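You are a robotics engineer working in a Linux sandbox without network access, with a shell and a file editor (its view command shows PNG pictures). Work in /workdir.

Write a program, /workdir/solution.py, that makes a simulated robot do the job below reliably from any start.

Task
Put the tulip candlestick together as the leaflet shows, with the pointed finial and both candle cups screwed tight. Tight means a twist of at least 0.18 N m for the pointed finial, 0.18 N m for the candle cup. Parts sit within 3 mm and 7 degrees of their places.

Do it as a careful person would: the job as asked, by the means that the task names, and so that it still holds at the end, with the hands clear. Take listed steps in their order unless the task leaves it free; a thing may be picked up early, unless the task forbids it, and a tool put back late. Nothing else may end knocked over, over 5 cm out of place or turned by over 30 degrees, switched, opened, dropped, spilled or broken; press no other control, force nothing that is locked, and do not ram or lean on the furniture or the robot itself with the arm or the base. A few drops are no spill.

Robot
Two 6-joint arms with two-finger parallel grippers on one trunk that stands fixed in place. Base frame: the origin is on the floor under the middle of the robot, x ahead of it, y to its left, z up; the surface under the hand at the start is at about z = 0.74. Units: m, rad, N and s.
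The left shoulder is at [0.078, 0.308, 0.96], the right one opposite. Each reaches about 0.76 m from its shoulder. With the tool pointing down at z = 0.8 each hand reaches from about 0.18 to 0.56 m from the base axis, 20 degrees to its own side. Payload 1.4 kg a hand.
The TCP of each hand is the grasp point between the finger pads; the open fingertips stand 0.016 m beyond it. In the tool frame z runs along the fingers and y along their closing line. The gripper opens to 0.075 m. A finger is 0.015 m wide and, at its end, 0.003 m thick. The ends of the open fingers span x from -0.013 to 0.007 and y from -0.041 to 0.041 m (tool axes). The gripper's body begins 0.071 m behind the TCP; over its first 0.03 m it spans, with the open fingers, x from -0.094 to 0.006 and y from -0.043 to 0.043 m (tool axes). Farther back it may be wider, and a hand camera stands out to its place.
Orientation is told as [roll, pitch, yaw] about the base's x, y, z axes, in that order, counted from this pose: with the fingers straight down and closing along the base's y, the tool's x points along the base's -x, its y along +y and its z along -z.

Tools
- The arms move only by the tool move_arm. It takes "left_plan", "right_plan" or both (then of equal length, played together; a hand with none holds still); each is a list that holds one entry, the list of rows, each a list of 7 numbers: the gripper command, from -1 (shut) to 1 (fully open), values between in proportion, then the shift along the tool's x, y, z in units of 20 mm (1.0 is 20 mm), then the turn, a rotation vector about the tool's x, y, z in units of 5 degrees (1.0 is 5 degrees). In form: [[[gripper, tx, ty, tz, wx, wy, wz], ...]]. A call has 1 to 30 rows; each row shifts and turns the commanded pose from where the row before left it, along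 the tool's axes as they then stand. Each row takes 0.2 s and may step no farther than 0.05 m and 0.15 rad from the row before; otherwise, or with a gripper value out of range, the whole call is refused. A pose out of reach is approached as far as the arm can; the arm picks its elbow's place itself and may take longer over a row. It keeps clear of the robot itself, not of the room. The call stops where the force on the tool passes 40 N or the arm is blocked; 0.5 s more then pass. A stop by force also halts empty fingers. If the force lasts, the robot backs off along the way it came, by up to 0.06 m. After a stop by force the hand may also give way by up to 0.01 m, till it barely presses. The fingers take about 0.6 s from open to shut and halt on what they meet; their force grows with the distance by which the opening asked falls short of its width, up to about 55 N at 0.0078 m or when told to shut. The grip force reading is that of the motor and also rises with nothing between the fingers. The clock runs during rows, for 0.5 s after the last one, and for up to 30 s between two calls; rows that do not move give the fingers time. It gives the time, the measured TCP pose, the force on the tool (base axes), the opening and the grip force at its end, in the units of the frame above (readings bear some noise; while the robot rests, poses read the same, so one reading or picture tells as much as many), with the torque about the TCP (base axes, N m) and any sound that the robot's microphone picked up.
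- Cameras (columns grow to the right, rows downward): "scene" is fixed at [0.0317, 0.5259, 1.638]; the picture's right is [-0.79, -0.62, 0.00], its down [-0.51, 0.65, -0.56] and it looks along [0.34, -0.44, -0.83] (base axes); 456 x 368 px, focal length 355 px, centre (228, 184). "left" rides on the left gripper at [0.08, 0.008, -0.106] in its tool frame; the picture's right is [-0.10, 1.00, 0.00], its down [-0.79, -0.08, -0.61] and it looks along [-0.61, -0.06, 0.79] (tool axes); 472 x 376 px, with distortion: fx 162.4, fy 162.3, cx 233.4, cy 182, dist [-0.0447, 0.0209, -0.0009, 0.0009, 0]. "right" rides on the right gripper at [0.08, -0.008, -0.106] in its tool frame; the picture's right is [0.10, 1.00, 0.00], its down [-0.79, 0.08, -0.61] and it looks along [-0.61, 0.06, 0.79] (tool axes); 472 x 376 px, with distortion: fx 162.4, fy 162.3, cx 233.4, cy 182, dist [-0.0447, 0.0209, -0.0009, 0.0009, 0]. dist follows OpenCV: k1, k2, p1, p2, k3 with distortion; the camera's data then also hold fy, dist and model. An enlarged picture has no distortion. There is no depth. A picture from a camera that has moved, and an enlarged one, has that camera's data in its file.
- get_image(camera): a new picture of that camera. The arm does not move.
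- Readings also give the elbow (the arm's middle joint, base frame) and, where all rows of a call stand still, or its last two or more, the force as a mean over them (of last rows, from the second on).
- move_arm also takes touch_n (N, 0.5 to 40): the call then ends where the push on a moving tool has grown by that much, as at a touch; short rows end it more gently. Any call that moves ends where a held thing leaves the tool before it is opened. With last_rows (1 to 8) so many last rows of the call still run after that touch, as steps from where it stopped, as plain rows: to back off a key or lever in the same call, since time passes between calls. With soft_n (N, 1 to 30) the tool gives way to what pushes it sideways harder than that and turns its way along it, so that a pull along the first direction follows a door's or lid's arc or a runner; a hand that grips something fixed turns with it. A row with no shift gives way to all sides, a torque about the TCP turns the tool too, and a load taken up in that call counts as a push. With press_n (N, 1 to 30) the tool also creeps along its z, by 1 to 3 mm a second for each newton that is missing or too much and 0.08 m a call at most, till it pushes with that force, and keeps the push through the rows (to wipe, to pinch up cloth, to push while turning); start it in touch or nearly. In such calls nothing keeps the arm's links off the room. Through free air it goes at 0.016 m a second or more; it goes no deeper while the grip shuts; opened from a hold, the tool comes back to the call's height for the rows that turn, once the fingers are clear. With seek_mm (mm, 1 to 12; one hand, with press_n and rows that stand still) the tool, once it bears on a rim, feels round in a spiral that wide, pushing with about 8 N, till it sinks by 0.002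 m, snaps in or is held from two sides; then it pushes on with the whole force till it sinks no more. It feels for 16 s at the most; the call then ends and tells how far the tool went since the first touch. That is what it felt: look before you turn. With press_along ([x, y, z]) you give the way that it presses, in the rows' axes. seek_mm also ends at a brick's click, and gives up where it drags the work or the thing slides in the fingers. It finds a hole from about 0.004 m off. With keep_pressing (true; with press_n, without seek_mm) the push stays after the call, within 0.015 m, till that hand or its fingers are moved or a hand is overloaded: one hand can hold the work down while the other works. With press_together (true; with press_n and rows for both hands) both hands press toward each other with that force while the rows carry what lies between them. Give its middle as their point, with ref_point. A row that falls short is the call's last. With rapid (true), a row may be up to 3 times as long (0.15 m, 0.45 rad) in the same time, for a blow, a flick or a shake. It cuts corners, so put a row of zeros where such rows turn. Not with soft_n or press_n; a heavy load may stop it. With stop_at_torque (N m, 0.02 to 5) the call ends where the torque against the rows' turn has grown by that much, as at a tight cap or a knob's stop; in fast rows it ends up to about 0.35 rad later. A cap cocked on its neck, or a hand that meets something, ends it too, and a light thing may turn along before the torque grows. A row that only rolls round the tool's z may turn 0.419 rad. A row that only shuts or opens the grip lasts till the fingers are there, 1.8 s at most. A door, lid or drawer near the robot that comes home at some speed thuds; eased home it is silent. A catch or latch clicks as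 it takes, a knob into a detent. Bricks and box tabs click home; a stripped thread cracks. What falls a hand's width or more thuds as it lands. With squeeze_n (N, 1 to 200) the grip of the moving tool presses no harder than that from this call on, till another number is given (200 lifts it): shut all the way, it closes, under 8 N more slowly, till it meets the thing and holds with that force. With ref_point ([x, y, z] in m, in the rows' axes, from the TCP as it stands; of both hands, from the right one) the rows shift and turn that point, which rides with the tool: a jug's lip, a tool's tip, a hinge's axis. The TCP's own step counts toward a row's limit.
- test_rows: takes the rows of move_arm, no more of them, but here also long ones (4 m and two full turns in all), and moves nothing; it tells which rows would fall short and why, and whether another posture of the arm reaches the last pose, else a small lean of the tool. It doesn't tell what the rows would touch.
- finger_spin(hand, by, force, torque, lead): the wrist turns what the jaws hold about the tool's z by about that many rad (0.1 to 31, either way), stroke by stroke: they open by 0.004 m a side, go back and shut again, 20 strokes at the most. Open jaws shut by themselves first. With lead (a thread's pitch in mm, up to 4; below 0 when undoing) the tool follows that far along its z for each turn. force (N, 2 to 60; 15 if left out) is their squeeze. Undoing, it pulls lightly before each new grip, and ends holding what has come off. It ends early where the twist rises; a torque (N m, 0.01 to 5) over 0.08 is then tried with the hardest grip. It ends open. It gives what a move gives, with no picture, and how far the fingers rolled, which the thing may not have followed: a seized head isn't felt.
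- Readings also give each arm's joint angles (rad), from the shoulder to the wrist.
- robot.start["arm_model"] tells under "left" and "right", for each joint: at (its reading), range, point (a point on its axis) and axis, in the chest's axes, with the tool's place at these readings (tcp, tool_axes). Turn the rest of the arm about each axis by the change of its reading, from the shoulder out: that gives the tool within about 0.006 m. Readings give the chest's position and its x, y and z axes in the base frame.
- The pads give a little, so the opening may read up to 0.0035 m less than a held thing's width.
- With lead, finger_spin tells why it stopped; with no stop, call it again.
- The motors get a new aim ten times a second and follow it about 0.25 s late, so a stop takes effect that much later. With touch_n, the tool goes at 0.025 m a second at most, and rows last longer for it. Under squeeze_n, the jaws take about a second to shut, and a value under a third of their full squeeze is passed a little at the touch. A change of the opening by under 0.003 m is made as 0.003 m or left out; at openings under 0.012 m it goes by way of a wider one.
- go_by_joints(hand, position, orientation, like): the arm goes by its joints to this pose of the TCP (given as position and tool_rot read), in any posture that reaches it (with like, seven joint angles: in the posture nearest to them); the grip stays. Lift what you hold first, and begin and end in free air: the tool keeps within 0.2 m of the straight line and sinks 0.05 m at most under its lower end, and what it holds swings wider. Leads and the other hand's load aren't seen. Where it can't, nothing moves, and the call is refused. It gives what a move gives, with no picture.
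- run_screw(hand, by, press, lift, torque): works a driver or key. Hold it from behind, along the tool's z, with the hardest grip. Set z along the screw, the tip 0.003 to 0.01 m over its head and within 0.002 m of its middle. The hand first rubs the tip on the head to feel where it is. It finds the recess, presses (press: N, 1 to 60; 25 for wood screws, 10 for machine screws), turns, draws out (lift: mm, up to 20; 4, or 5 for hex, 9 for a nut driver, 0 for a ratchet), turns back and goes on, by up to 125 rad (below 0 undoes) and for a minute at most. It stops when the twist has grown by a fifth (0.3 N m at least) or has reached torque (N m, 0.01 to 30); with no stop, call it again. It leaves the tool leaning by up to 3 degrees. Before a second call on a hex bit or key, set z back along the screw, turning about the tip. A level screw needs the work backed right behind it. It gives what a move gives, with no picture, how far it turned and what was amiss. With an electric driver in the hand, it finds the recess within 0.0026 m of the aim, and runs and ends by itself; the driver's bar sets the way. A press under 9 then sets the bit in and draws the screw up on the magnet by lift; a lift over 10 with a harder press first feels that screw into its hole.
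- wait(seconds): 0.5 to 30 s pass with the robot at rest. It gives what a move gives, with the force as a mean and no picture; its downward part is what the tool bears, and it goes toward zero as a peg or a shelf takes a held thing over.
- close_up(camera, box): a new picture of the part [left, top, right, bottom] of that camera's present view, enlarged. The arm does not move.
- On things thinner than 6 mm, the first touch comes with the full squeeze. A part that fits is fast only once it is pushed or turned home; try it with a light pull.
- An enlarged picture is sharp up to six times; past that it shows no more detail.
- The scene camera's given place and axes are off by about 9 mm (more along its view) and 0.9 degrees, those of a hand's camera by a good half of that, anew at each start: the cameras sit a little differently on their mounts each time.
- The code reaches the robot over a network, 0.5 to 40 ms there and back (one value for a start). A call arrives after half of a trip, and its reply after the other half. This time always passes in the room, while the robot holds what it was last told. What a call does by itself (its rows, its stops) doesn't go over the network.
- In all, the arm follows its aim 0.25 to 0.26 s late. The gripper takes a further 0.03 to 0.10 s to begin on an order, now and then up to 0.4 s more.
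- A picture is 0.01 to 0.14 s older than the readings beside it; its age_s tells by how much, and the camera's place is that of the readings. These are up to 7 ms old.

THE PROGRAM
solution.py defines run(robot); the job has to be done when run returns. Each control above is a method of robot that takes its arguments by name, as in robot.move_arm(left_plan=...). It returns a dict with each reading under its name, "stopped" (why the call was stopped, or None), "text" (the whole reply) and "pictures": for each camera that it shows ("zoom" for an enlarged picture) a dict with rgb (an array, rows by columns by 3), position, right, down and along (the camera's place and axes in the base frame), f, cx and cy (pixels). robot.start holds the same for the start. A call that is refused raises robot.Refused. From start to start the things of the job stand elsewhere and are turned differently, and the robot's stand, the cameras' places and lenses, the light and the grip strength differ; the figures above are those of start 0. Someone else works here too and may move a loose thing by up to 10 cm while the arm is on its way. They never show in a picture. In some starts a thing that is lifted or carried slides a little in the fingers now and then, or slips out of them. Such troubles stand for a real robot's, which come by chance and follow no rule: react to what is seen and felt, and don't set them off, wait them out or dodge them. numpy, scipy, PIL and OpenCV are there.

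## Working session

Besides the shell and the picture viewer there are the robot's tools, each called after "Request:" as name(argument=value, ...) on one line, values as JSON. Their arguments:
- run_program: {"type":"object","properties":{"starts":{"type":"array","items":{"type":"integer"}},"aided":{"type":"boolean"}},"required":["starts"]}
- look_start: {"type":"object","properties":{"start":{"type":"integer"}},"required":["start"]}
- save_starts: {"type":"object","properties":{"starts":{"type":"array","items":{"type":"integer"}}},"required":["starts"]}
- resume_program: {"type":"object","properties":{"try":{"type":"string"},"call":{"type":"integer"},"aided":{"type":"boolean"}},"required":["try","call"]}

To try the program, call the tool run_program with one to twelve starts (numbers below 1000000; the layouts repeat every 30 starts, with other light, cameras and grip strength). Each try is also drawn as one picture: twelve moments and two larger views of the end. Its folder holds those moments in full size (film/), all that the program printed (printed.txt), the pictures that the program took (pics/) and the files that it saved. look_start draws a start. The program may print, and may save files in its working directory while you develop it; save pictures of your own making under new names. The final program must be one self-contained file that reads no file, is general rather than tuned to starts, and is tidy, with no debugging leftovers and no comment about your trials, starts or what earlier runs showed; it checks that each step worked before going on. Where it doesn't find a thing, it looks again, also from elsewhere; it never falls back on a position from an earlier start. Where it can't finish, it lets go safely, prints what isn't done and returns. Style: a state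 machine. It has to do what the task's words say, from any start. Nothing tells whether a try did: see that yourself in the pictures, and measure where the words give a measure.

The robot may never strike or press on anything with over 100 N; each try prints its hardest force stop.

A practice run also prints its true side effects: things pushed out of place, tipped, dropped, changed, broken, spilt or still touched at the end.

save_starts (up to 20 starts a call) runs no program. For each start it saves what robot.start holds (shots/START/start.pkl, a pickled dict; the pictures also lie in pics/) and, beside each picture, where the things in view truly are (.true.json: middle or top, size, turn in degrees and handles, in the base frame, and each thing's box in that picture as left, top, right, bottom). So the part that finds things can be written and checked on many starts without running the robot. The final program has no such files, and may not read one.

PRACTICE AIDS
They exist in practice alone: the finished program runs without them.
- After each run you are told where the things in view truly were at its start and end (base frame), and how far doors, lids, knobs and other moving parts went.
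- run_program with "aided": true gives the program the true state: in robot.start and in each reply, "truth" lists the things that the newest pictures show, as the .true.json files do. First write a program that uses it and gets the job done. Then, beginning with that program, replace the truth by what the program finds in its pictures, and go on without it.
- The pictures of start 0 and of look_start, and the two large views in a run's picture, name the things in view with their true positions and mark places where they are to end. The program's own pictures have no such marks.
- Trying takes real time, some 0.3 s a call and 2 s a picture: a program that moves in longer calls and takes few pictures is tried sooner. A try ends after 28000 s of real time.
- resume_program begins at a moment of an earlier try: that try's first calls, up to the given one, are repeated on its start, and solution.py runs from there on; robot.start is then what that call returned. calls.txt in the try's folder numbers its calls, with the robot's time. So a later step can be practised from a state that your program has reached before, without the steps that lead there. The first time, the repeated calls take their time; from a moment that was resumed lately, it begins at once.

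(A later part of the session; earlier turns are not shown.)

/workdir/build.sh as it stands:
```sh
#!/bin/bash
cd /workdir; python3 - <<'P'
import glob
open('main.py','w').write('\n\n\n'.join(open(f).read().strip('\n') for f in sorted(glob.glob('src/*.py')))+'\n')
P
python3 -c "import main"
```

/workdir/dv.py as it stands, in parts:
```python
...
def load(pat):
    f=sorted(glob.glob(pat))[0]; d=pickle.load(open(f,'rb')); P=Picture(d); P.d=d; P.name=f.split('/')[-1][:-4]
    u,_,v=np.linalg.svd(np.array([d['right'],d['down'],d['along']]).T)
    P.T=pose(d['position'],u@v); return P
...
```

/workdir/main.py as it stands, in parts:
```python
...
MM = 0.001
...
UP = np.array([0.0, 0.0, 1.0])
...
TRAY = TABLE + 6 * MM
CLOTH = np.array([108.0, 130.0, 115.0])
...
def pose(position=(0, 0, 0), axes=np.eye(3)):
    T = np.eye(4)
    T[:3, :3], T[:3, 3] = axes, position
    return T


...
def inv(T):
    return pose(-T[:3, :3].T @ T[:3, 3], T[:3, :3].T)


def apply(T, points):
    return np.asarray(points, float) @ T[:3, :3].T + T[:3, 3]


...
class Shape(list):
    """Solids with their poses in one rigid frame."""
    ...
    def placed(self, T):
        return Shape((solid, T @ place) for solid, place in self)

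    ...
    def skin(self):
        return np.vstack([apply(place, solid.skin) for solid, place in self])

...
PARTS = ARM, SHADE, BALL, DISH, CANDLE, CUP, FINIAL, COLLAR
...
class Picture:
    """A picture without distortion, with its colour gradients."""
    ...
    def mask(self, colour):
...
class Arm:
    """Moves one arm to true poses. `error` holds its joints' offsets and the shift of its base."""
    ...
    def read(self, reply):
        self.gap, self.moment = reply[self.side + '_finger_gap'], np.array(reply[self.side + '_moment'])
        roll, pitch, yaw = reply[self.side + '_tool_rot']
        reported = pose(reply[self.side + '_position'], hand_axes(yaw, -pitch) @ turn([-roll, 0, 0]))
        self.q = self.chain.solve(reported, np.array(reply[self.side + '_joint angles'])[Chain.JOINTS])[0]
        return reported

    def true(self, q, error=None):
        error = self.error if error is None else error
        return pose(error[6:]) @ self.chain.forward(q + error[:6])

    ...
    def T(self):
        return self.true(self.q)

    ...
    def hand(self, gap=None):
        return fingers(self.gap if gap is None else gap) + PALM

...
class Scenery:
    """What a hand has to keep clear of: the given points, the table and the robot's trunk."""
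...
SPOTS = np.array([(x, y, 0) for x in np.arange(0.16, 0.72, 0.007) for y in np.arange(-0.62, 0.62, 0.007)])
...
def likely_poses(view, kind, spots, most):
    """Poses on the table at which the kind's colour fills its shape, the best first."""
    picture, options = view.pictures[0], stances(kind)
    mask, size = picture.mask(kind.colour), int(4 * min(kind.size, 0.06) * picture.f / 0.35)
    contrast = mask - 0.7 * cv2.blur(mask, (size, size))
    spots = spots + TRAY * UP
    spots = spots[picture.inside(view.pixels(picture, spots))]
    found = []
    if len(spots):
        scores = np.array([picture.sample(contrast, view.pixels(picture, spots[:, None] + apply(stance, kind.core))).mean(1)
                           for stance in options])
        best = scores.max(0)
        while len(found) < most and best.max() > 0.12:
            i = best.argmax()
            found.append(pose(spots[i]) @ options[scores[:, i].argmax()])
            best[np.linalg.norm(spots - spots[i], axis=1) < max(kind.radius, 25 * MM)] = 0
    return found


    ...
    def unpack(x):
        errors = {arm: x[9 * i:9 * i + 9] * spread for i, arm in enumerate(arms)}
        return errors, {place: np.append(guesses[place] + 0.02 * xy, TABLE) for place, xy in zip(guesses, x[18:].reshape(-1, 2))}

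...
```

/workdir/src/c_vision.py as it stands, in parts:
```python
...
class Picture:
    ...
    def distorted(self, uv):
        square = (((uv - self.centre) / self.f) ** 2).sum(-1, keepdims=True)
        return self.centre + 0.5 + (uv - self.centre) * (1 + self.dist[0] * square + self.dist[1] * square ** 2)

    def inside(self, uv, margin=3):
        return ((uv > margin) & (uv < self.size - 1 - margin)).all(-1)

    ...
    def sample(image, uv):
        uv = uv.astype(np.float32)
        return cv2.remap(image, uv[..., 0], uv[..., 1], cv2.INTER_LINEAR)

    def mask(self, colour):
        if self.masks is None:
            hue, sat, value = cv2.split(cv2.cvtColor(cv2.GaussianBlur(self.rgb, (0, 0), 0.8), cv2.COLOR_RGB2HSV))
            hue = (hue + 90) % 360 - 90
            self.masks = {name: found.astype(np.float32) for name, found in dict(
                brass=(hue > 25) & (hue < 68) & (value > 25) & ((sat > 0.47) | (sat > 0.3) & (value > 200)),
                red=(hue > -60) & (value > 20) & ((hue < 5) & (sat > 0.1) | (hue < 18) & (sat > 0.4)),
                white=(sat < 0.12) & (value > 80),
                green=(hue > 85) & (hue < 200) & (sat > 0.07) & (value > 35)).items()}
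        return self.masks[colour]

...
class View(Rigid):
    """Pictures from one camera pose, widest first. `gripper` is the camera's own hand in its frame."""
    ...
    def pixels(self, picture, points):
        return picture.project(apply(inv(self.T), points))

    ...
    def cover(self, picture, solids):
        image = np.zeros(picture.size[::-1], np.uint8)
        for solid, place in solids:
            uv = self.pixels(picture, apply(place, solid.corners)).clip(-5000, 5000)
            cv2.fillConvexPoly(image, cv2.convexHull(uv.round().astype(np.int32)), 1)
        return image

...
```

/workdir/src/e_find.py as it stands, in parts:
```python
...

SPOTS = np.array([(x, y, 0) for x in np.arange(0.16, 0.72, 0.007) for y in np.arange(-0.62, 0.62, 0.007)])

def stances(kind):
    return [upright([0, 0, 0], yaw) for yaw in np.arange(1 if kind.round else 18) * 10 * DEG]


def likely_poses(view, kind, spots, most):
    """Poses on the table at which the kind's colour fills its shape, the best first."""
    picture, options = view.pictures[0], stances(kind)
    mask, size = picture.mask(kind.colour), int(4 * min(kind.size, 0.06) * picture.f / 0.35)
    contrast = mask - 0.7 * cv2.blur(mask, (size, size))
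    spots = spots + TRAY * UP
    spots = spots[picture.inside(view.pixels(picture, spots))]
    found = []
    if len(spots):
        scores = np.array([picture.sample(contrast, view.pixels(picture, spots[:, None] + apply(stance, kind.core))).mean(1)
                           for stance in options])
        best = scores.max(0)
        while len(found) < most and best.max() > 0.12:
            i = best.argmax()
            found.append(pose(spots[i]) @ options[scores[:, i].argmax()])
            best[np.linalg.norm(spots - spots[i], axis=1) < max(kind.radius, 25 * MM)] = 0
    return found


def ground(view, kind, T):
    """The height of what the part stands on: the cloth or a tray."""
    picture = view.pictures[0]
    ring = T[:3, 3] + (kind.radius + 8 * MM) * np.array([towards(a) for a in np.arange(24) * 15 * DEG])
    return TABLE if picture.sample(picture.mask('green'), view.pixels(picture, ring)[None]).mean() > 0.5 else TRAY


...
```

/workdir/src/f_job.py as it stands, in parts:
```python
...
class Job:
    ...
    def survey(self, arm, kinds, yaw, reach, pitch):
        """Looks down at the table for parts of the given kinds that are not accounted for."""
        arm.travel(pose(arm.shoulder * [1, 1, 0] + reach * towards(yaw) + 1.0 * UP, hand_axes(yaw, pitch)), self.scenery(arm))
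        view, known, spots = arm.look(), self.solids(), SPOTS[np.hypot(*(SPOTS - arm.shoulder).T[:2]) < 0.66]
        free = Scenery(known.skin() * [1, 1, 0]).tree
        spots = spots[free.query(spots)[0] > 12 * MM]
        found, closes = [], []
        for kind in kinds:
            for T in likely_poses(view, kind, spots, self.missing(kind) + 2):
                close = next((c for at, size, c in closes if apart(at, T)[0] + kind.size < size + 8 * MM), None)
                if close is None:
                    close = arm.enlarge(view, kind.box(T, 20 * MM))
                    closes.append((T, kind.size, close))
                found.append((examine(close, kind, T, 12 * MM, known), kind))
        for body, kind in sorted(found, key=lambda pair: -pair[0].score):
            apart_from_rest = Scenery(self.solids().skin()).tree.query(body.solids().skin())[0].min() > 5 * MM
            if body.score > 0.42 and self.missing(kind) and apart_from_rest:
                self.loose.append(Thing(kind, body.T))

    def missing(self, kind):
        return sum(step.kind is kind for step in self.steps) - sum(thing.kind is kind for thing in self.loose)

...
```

```bash
cd /workdir; cat runs/017_start0/log.txt | cut -c1-190; grep -v exam runs/017_start17/log.txt | cut -c1-190
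```

```text
[0 0s] == prepare ball real 0
[4 2s] mount left [-1.   2.3  5.2] [-0.2  0.   0.5] [90.  90.3 90.6]
[8 4s] mount right [-3.3  5.9 -5.2] [-0.3  0.1  0.3] [105.9 108.3 107.5]
[8 4s] == find_foot ball real 9
[12 6s] sight left err[3.4 2.4 1.1] q [ 34. -12. 113.  49.  90.  -0.]
[12 6s] == measure_foot ball real 15
[16 8s] sight left err[2.7 1.7 1.5] q [ 34.   9. 105.  40.  90.   0.]
[20 10s] sight left err[ 0.6 -0.7  1.9] q [ 40.  30.  71.  66. 101.  40.]
[24 13s] sight left err[ 1.3 -0.6  2.8] q [ 47.   8. 110.  35. 110.  34.]
[28 16s] sight left err[2.7 1.7 0.3] q [ 14.   4. 122.  24.  60. -41.]
[32 19s] sight left err[0.5 0.1 1.3] q [ 28.  33.  64.  72.  80. -43.]
[37 25s] sight right err[ 7.5 22.2 19.7] q [42. 20. 92. 41. 90.  2.]
[41 28s] sight right err[10.3 18.9 11.5] q [ 36.  40.  56.  70.  80. -37.]
[45 31s] sight right err[ 8.5 12.5 21.7] q [ 27.  11. 116.  19.  66. -31.]
[49 34s] sight right err[-1.  25.7 24.4] q [ 57.  16. 108.  24. 119.  39.]
[53 36s] sight right err[ 6.6 25.5 14.7] q [ 49.  40.  58.  66. 107.  46.]
[53 36s] cal left [ 0.6  0.4  0.8 -0.6 -0.3 -2.5] [-6.1  0.5  5.8]
[53 36s] cal right [-0.9  0.2  1.1  4.1 -1.1 -2.5] [ 6.1 -0.5  0.5]
[53 36s] misfit [1.4 0.8 0.4 0.4 0.9 1.  0.8 0.5 0.4 1. ] [array([447. ,  33.5, 740. ])]
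[53 36s] foot [447.   33.5 740. ] err[-10.   -2.5   0.3] yaw-1.0
[53 36s] == find_parts ball real 71
[57 43s]   exam arm [489.  -26.5 739.6] sup 0.14 score 0.09 n 204 err[  99.  -323.4   -6.4] yaw-57.8
[58 43s]   exam arm [359.6  69.8 739.9] sup 0.02 score -0.10 n 502 err[ -30.4 -227.2   -6.1] yaw-11.9
[59 43s]   exam arm [291.7 291.1 746.3] sup 0.27 score 0.32 n 475 err[-98.3  -6.    0.3] yaw2.7
[60 43s]   exam ball [435.7 469.9 747.6] sup 0.38 score 0.43 n 494 err[173.    5.2   1.5]
[61 43s]   exam ball [476.  395.3 744.7] sup 0.35 score 0.39 n 488 err[213.1 -69.8  -1.3]
[62 43s]   exam ball [ 474.9 -219.6  746.3] sup 0.13 score 0.12 n 444 err[ 212.  -684.6    0.3]
[63 43s]   exam drip dish [447.4 480.1 744.7] sup 0.63 score 0.68 n 555 err[-5.6  1.  -1.3]
[64 43s]   exam drip dish [483.3 398.3 743. ] sup 0.68 score 0.72 n 556 err[-5.7  1.2 -3. ]
[65 43s]   exam drip dish [492.  507.7 746.7] sup 0.09 score -0.05 n 551 err[38.9 28.7  0.7]
[66 43s]   exam drip dish [452.6 476.5 745.4] sup 0.14 score 0.19 n 555 err[-0.4 -2.5 -0.6]
[67 43s]   exam finial [346.9 393.9 744.9] sup 0.64 score 0.69 n 175 err[-7.   1.8 -1.1]
[67 43s]   exam finial [304.3 292.6 746. ] sup 0.11 score 0.13 n 119 err[-49.7 -99.4  -0. ]
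[67 43s]   exam finial [407.3  86.9 740.1] sup 0.11 score 0.08 n 77 err[  53.3 -305.1   -5.9]
[67 43s]   exam collar [346.6 394.4 745.2] sup 0.20 score 0.25 n 413 err[77.7  8.4 -0.8]
[67 43s]   exam collar [505.1 -49.6 740.1] sup 0.07 score 0.04 n 145 err[ 236.1 -435.6   -5.9]
[67 43s]   exam collar [298.7 287.8 746. ] sup 0.21 score 0.22 n 251 err[ 29.7 -98.2  -0. ]
[67 43s] loose [('dish', 483, 398), ('finial', 347, 394), ('dish', 447, 480)]
[70 47s]   exam arm [487.9 -34.4 746.2] sup 0.16 score 0.11 n 291 err[  97.9 -331.4    0.2] yaw-68.3
[71 47s]   exam arm [391.3 117.2 745.8] sup 0.04 score -0.12 n 431 err[   1.4 -179.8   -0.2] yaw-26.2
[72 47s]   exam arm [498.   90.5 740.1] sup 0.02 score -0.04 n 475 err[ 108.  -206.5   -5.9] yaw70.0
[72 47s]   exam collar [481.7 -44.8 740. ] sup 0.10 score 0.05 n 153 err[ 212.7 -430.8   -6. ]
[72 47s]   exam collar [436.9 109.7 740.1] sup 0.09 score 0.04 n 400 err[ 167.9 -276.3   -5.9]
[72 47s]   exam collar [497.4 -89.6 739.7] sup 0.13 score 0.05 n 131 err[ 228.4 -475.6   -6.3]
[72 47s] loose [('dish', 483, 398), ('finial', 347, 394), ('dish', 447, 480)]
[75 50s]   exam arm [495.2  -7.5 740. ] sup 0.18 score 0.15 n 193 err[ 105.2 -304.6   -6. ] yaw-49.1
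[76 50s]   exam arm [376.3  38.5 740. ] sup 0.04 score -0.04 n 458 err[ -13.7 -258.5   -6. ] yaw-5.3
[77 50s]   exam arm [290.4 403.9 746.1] sup 0.05 score -0.03 n 702 err[-99.6 106.9   0.1] yaw-1.1
[77 50s]   exam ball [256.4 467.3 747.8] sup 0.68 score 0.73 n 383 err[-6.3  2.5  1.8]
[78 50s]   exam ball [ 477.1 -218.8  745.6] sup 0.19 score 0.19 n 440 err[ 214.  -684.    -0.4]
[78 50s]   exam ball [279.6 482.6 746. ] sup 0.12 score 0.06 n 255 err[16.7 17.6  0. ]
[78 50s]   exam collar [261.7 389.  746.3] sup 0.71 score 0.76 n 218 err[-7.2  3.   0.3]
[79 50s]   exam collar [298.4 297.7 745.9] sup 0.10 score 0.10 n 414 err[ 29.4 -88.2  -0.1]
[79 50s]   exam collar [417.4 106.4 740.3] sup 0.09 score -0.00 n 210 err[ 148.4 -279.6   -5.7]
[79 50s] loose [('dish', 483, 398), ('finial', 347, 394), ('dish', 447, 480), ('collar', 262, 389), ('ball', 256, 467)]
[82 54s]   exam shade [ 465.5 -314.4  746. ] sup 0.59 score 0.60 n 659 err[-14.6  -4.4  -0. ]
[83 54s]   exam shade [ 464.3 -202.   745.3] sup 0.58 score 0.59 n 677 err[-13.9  -4.2  -0.7]
[84 54s]   exam shade [ 505.4 -314.   744.8] sup 0.14 score 0.11 n 679 err[25.1 -4.1 -1.2]
[85 54s]   exam shade [ 507.5 -173.9  746.4] sup 0.15 score 0.08 n 679 err[29.6 24.2  0.4]
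[86 54s]   exam candle [ 652.8 -352.9  739.9] sup 0.20 score 0.15 n 222 err[277.8 -41.4  -6.1]
[87 54s]   exam candle [622.9  43.  739.8] sup 0.08 score 0.13 n 220 err[250.  242.8  -6.2]
[88 54s]   exam candle [630.2 -61.2 740.2] sup 0.11 score 0.11 n 222 err[257.1 138.9  -5.8]
[89 54s]   exam candle [635.  -58.4 746.2] sup 0.11 score 0.09 n 221 err[262.1 141.6   0.2]
[90 54s]   exam candle cup [ 718.  -282.2  746.2] sup 0.11 score 0.16 n 497 err[433.   30.8   0.2]
[91 54s]   exam candle cup [ 648.4 -194.1  745.7] sup 0.15 score 0.16 n 484 err[365.5   6.8  -0.3]
[92 54s]   exam candle cup [ 688.5 -292.1  746.7] sup 0.18 score 0.23 n 488 err[403.5  20.9   0.7]
[93 54s]   exam candle cup [ 455.1 -540.5  746.1] sup 0.12 score 0.14 n 464 err[ 170.  -227.5    0.1]
[93 54s] loose [('dish', 483, 398), ('finial', 347, 394), ('dish', 447, 480), ('collar', 262, 389), ('ball', 256, 467), ('shade', 465, -314), ('shade', 464, -202)]
[96 57s]   exam candle [ 646.9 -335.2  740.1] sup 0.20 score 0.25 n 224 err[272.  -23.7  -5.9]
[97 57s]   exam candle [624.6  28.7 740. ] sup 0.05 score 0.05 n 221 err[251.5 228.7  -6. ]
[98 57s]   exam candle [ 629.5 -316.1  740. ] sup 0.05 score 0.03 n 224 err[254.5  -5.   -6. ]
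[99 57s]   exam candle [ 685.9 -355.   746.2] sup 0.18 score 0.11 n 222 err[311.  -43.3   0.2]
[100 57s]   exam candle cup [ 689.  -292.7  746.5] sup 0.16 score 0.21 n 478 err[404.   20.3   0.5]
[101 57s]   exam candle cup [ 652.4 -202.5  745.6] sup 0.16 score 0.15 n 470 err[369.5  -1.4  -0.4]
[102 57s]   exam candle cup [ 689.2 -292.7  746.3] sup 0.16 score 0.21 n 478 err[404.3  20.3   0.3]
[103 57s]   exam candle cup [ 460.7 -542.1  746. ] sup 0.09 score 0.13 n 468 err[ 175.6 -229.1    0. ]
[103 57s] loose [('dish', 483, 398), ('finial', 347, 394), ('dish', 447, 480), ('collar', 262, 389), ('ball', 256, 467), ('shade', 465, -314), ('shade', 464, -202)]
[106 60s]   exam candle [622.6  38.8 740.3] sup 0.07 score 0.12 n 166 err[249.6 238.8  -5.7]
[107 60s]   exam candle [ 633.5 -154.6  739.9] sup 0.15 score 0.17 n 219 err[260.5  45.5  -6.1]
[108 60s]   exam candle [ 662.7 -145.   739.7] sup 0.16 score 0.14 n 171 err[289.7  55.   -6.3]
[109 60s]   exam candle [600.9   6.  740.2] sup 0.08 score -0.02 n 179 err[228.  206.   -5.8]
[110 60s]   exam candle cup [ 690.  -289.4  746. ] sup 0.20 score 0.25 n 277 err[405.1  23.6   0. ]
[111 60s]   exam candle cup [ 267.1 -203.7  745.1] sup 0.68 score 0.73 n 476 err[-15.6  -2.6  -0.9]
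[112 60s]   exam candle cup [ 269.2 -315.6  745. ] sup 0.77 score 0.82 n 502 err[-15.6  -2.6  -1. ]
[113 60s]   exam candle cup [ 689.7 -289.3  746.3] sup 0.19 score 0.24 n 277 err[404.7  23.7   0.3]
[113 60s] loose [('dish', 483, 398), ('finial', 347, 394), ('dish', 447, 480), ('collar', 262, 389), ('ball', 256, 467), ('shade', 465, -314), ('shade', 464, -202), ('cup', 269, -316), ('cup
[113 60s] END real 136
[0 0s] == prepare ball real 0
[4 2s] mount left [ 1.6  1.1 -2. ] [-0.3 -0.1 -0.1] [98.2 97.7 94.3]
[8 4s] mount right [  2.9  -3.2 -10. ] [ 0.  -0.  -0.1] [92.3 92.9 92. ]
[8 4s] == find_foot ball real 10
[12 6s] sight left err[ 3.5 -8.4  8.8] q [ 34. -12. 113.  49.  90.   0.]
[12 6s] == measure_foot ball real 15
[16 8s] sight left err[-0.4 -9.7  4.7] q [37. 21. 89. 43. 90.  1.]
[20 11s] sight left err[ -1.2 -10.5   2.2] q [ 41.  49.  38.  79. 101.  39.]
[24 14s] sight left err[ -1.7 -10.2   5.4] q [ 51.  15. 110.  22. 115.  33.]
[28 17s] sight left err[ 1.5 -4.2  6.8] q [ 20.  14. 111.  23.  62. -37.]
[32 20s] sight left err[-0.5 -8.   3.4] q [ 28.  37.  62.  65.  74. -45.]
[37 26s] sight right err[-3.7 -4.  -7.3] q [35. 21. 90. 43. 90.  1.]
[41 28s] sight right err[-6.7 -5.8 -3.2] q [ 31.  43.  51.  73.  80. -37.]
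[45 31s] sight right err[-2.3 -1.4 -7.6] q [ 22.  11. 114.  19.  67. -30.]
[49 34s] sight right err[ 1.8 -5.9 -9.2] q [ 50.  15. 108.  24. 118.  37.]
[53 37s] sight right err[-1.9 -9.8 -5.4] q [ 42.  39.  59.  67. 107.  45.]
[53 37s] cal left [-0.6  0.   0.9  0.7  0.5 -3.3] [ 5.8 -0.5  3.4]
[53 37s] cal right [ 0.8  0.3  1.2 -3.7  0.9 -2.1] [-5.8  0.5  7.8]
[53 37s] misfit [0.6 0.2 0.6 0.8 0.9 1.1 0.8 0.6 0.5 1.8] [array([489.4,   5.4, 740. ])]
[53 37s] foot [489.4   5.4 740. ] err[2.4 4.4 0.3] yaw-0.8
[53 37s] == find_parts ball real 72
[68 43s] loose [('collar', 338, 352), ('ball', 356, 429), ('finial', 422, 333), ('dish', 554, 298), ('dish', 544, 387), ('arm', 428, 231)]
[83 49s] loose [('collar', 338, 352), ('ball', 356, 429), ('finial', 422, 333), ('dish', 554, 298), ('dish', 544, 387), ('arm', 428, 231), ('cup', 305, -361), ('cup', 307, -249), ('shade', 4
[89 52s] loose [('collar', 338, 352), ('ball', 356, 429), ('finial', 422, 333), ('dish', 554, 298), ('dish', 544, 387), ('arm', 428, 231), ('cup', 305, -361), ('cup', 307, -249), ('shade', 4
[95 55s] loose [('collar', 338, 352), ('ball', 356, 429), ('finial', 422, 333), ('dish', 554, 298), ('dish', 544, 387), ('arm', 428, 231), ('cup', 305, -361), ('cup', 307, -249), ('shade', 4
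[95 55s] END real 120
```

```bash
cd /workdir; ls runs/017_start0/pics | head -5; cat > pic.py <<'E'
import sys,pickle,dev,numpy as np,cv2,os
def recs(d):
    f=open(d+'/rec.pkl','rb'); n=(int(open(d+'/first').read()) if os.path.exists(d+'/first') else 0)-1
    while True:
        try: name,k,r=pickle.load(f)
        except EOFError: return
        if not isinstance(r,str): n+=1; yield n,name,k,r
def get(d,ns):
    out={}
    for n,name,k,r in recs(d):
        if n in ns and r.get('pictures'): out[n]=list(dev.unpack(r)['pictures'].values())[0]
    return [out[n] for n in ns if n in out]
def tile(ims,out='/workdir/tmp/a.png',cols=3,scale=1):
    ims=[cv2.resize(i,None,fx=scale,fy=scale,interpolation=cv2.INTER_AREA) for i in ims]
    h=max(i.shape[0] for i in ims); w=max(i.shape[1] for i in ims); M=np.zeros((h*((len(ims)+cols-1)//cols),w*min(cols,len(ims)),3),np.uint8)
    for k,i in enumerate(ims): M[k//cols*h:k//cols*h+i.shape[0],k%cols*w:k%cols*w+i.shape[1]]=i
    cv2.imwrite(out,M[...,::-1])
if __name__=='__main__':
    tile([p['rgb'] for p in get(sys.argv[1],[int(a) for a in sys.argv[2:]])])
E
python3 - <<'E'
import sys; sys.path.insert(0,'/workdir')
from pic import *
from main import *
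ims=[]
P=get('/workdir/runs/017_start0',[56,74,81])
for p,bal in zip(P,[(.9,.9,.906)]*2+[(1.059,1.083,1.075)]):
    pic=Picture(p,bal); ims.append(pic.rgb.clip(0,255).astype(np.uint8))
for p,bal in zip(P,[(.9,.9,.906)]*2+[(1.059,1.083,1.075)]):
    pic=Picture(p,bal); m=sum(pic.mask(c)[...,None]*np.array(v) for c,v in dict(brass=(255,200,0),red=(255,0,0),white=(200,200,255),green=(0,80,0)).items()); ims.append(m.clip(0,255).astype(np.uint8))
tile(ims)
E
```

```text
000_left.json
000_left.png
000_right.json
000_right.png
000_scene.json
```

View /workdir/tmp/a.png

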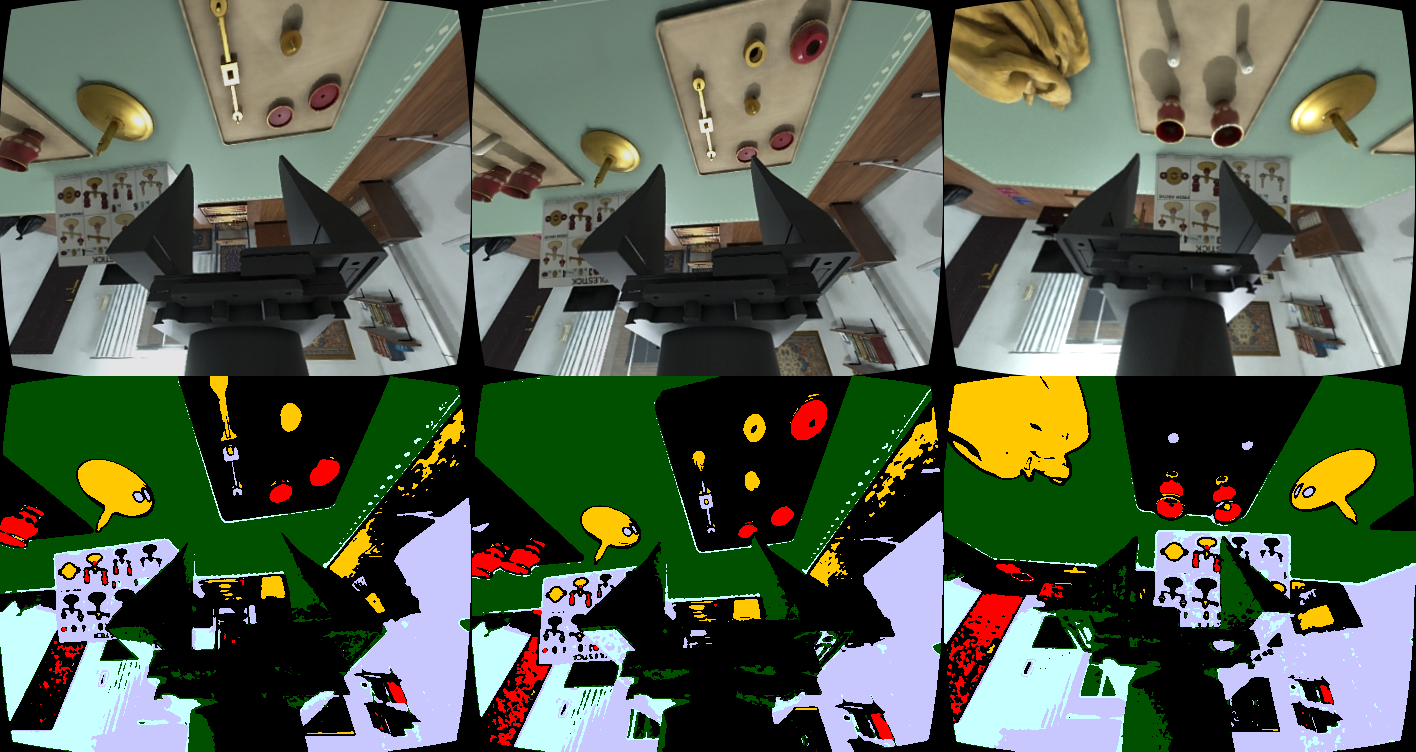

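```bash
cd /workdir; python3 - <<'E'
p='src/c_vision.py'; s=open(p).read()
s=s.replace("""brass=(hue > 25) & (hue < 68) & (value > 25) & ((sat > 0.47) | (sat > 0.3) & (value > 200)),""","""brass=(hue > 25) & (hue < 68) & (value > 25) & ((sat > 0.47) | (sat > 0.3) & (value > 200)) | (value > 215),""")
s=s.replace("""white=(sat < 0.12) & (value > 80),
""","""white=(sat < 0.13) & (value > 70),
                tray=(hue > 25) & (hue < 65) & (sat > 0.14) & (sat < 0.45) & (value > 35),
""")
open(p,'w').write(s)
p='src/e_find.py'; s=open(p).read()
s=s.replace("""    contrast = mask - 0.7 * cv2.blur(mask, (size, size))
""","""    contrast = mask * cv2.blur(picture.mask('green') + picture.mask('tray'), (size, size))
""").replace("best.max() > 0.12","best.max() > 0.08")
open(p,'w').write(s)
E
./build.sh; cat > t6.py <<'E'
from main import *
import pickle,json,collections,time
from pic import tile
res=collections.defaultdict(list); ims=[]
for s in range(30):
    class R: start=pickle.load(open(f'shots/{s}/start.pkl','rb'))
    for side in ('left','right'):
        a=Arm(R,side); d=R.start['pictures'][side]; pic=Picture(d); bal=CLOTH/np.median(pic.rgb[pic.mask('green')>0],axis=0); pic=Picture(d,bal)
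        v=View(a.T@a.mount,[pic],a.hand().placed(inv(a.mount)))
        tr=json.load(open(f'shots/{s}/pics/000_{side}.true.json'))['things']
        if side=='right' and s%3==0:
            m=sum(pic.mask(c)[...,None]*np.array(v_) for c,v_ in dict(brass=(255,200,0),red=(255,0,0),white=(200,200,255),green=(0,80,0),tray=(90,70,50)).items()); ims.append(np.vstack([pic.rgb[20:230,120:350],m[20:230,120:350]]).clip(0,255).astype(np.uint8))
        for k in PARTS:
            if k.side!=side: continue
            L=likely_poses(v,k,SPOTS[np.hypot(*(SPOTS-a.shoulder).T[:2])<0.66],10); uv=[pic.distorted(v.pixels(pic,apply(T,k.middle))) for T in L]
            for t in tr:
                if t['name'].endswith(k.name) and 'box' in t:
                    b=np.array(t['box']).reshape(2,2); c=b.mean(0)
                    if v.cover(pic,v.gripper.placed(v.T))[int(c[1]),int(c[0])]: continue
                    r=[i for i,p in enumerate(uv) if np.linalg.norm(p-c)<8]
                    res[k.name].append(r[0] if r else 'X')
for k,r in res.items(): print(k,''.join(map(str,r)))
tile(ims,cols=5,scale=1)
E
python3 t6.py
```

```text
arm X1112XXXX51X6X1X3X5XX
ball 000000000000000000000000000000
drip dish 131317124X12121212121212121212211212121212021212121221121X12
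finial 051000000700100001010000101010
collar 102114110041331110811101150X01
shade 03000110001X03000XX0601001010301000705020
candle X2XXXXXX2X5X8XXXXXXXX9XXXXX6XXXXXXXX5XXX3XXX9XXXX1
candle cup 01020101100X011001011001010110011001030X10100101010101010101
```

View /workdir/tmp/a.png

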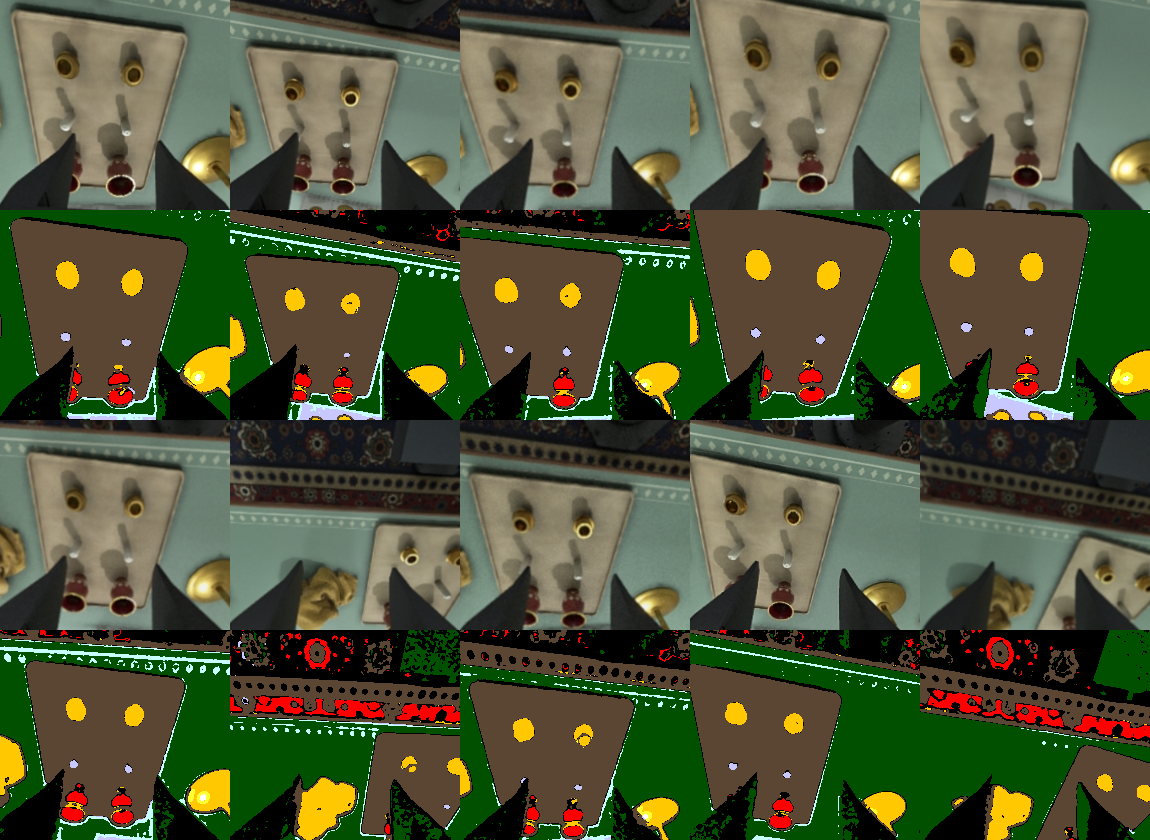

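```bash
cd /workdir; python3 - <<'E'
p='src/c_vision.py'; s=open(p).read()
s=s.replace("""            hue = (hue + 90) % 360 - 90
""","""            hue = (hue + 90) % 360 - 90
            thick, broad = [cv2.morphologyEx(self.rgb[..., 2], cv2.MORPH_OPEN, np.ones((n, n))) for n in (3, 15)]
""")
s=s.replace("white=(sat < 0.13) & (value > 70),","white=(sat < 0.17) * ((thick - broad) / 40).clip(0, 1),")
open(p,'w').write(s)
p='src/e_find.py'; s=open(p).read()
a=s.index('def likely_poses'); b=s.index('def ground')
s=s[:a]+'''def likely_poses(view, kind, spots, most, known=Shape()):
    """Poses on the table at which the kind's colour fills its shape, the best first."""
    picture, options = view.pictures[0], stances(kind)
    size = int(5 * min(kind.radius, kind.height) * picture.f / 0.35)
    unknown = cv2.dilate(view.cover(picture, known + view.gripper.placed(view.T)), np.ones((5, 5))) == 0
    contrast = picture.mask(kind.colour) * unknown * cv2.blur(0.8 * picture.mask('green') + picture.mask('tray'), (size, size))
    spots = spots + TRAY * UP
    spots = spots[picture.inside(view.pixels(picture, spots))]
    if not len(spots):
        return []
    scores, found = [], []
    for stance in options:
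        core = apply(stance, kind.core)
        if kind.colour == 'white':  # wax looks white only where the light falls on it from above
            core = core[core[:, 2] > core[:, 2].max() - 8 * MM]
        scores.append(picture.sample(contrast, view.pixels(picture, spots[:, None] + core)).mean(1))
    best, which = np.max(scores, axis=0), np.argmax(scores, axis=0)
    while len(found) < most and best.max() > 0.08:
        i = best.argmax()
        found.append(pose(spots[i]) @ options[which[i]])
        best[np.linalg.norm(spots - spots[i], axis=1) < np.clip(kind.radius, 25 * MM, 45 * MM)] = 0
    return found


'''+s[b:]
s=s.replace("np.arange(0.16, 0.72, 0.007) for y in np.arange(-0.62, 0.62, 0.007)","np.arange(0.16, 0.7, 0.005) for y in np.arange(-0.6, 0.6, 0.005)")
open(p,'w').write(s)
p='src/f_job.py'; s=open(p).read()
s=s.replace("""        free = Scenery(known.skin() * [1, 1, 0]).tree
        spots = spots[free.query(spots)[0] > 12 * MM]
""","").replace("self.missing(kind) + 2)","self.missing(kind) + 2, known)")
open(p,'w').write(s)
E
./build.sh; python3 t6.py
```

```text
arm 2130XXXXXX0XXX5X53X4X
ball 000000000000000000000000000000
drip dish 031404122X12010221021202021212211212121212020201121221121X02
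finial 060000000300000000000000001010
collar 101112111011222110611111121811
shade 06000301006X04000XX0801004070508000X0X030
candle 103202X018200X5010X010420101X1000X10120106X0173021
candle cup 01010101010X010101011001010110011001010X10100101010101010101
```

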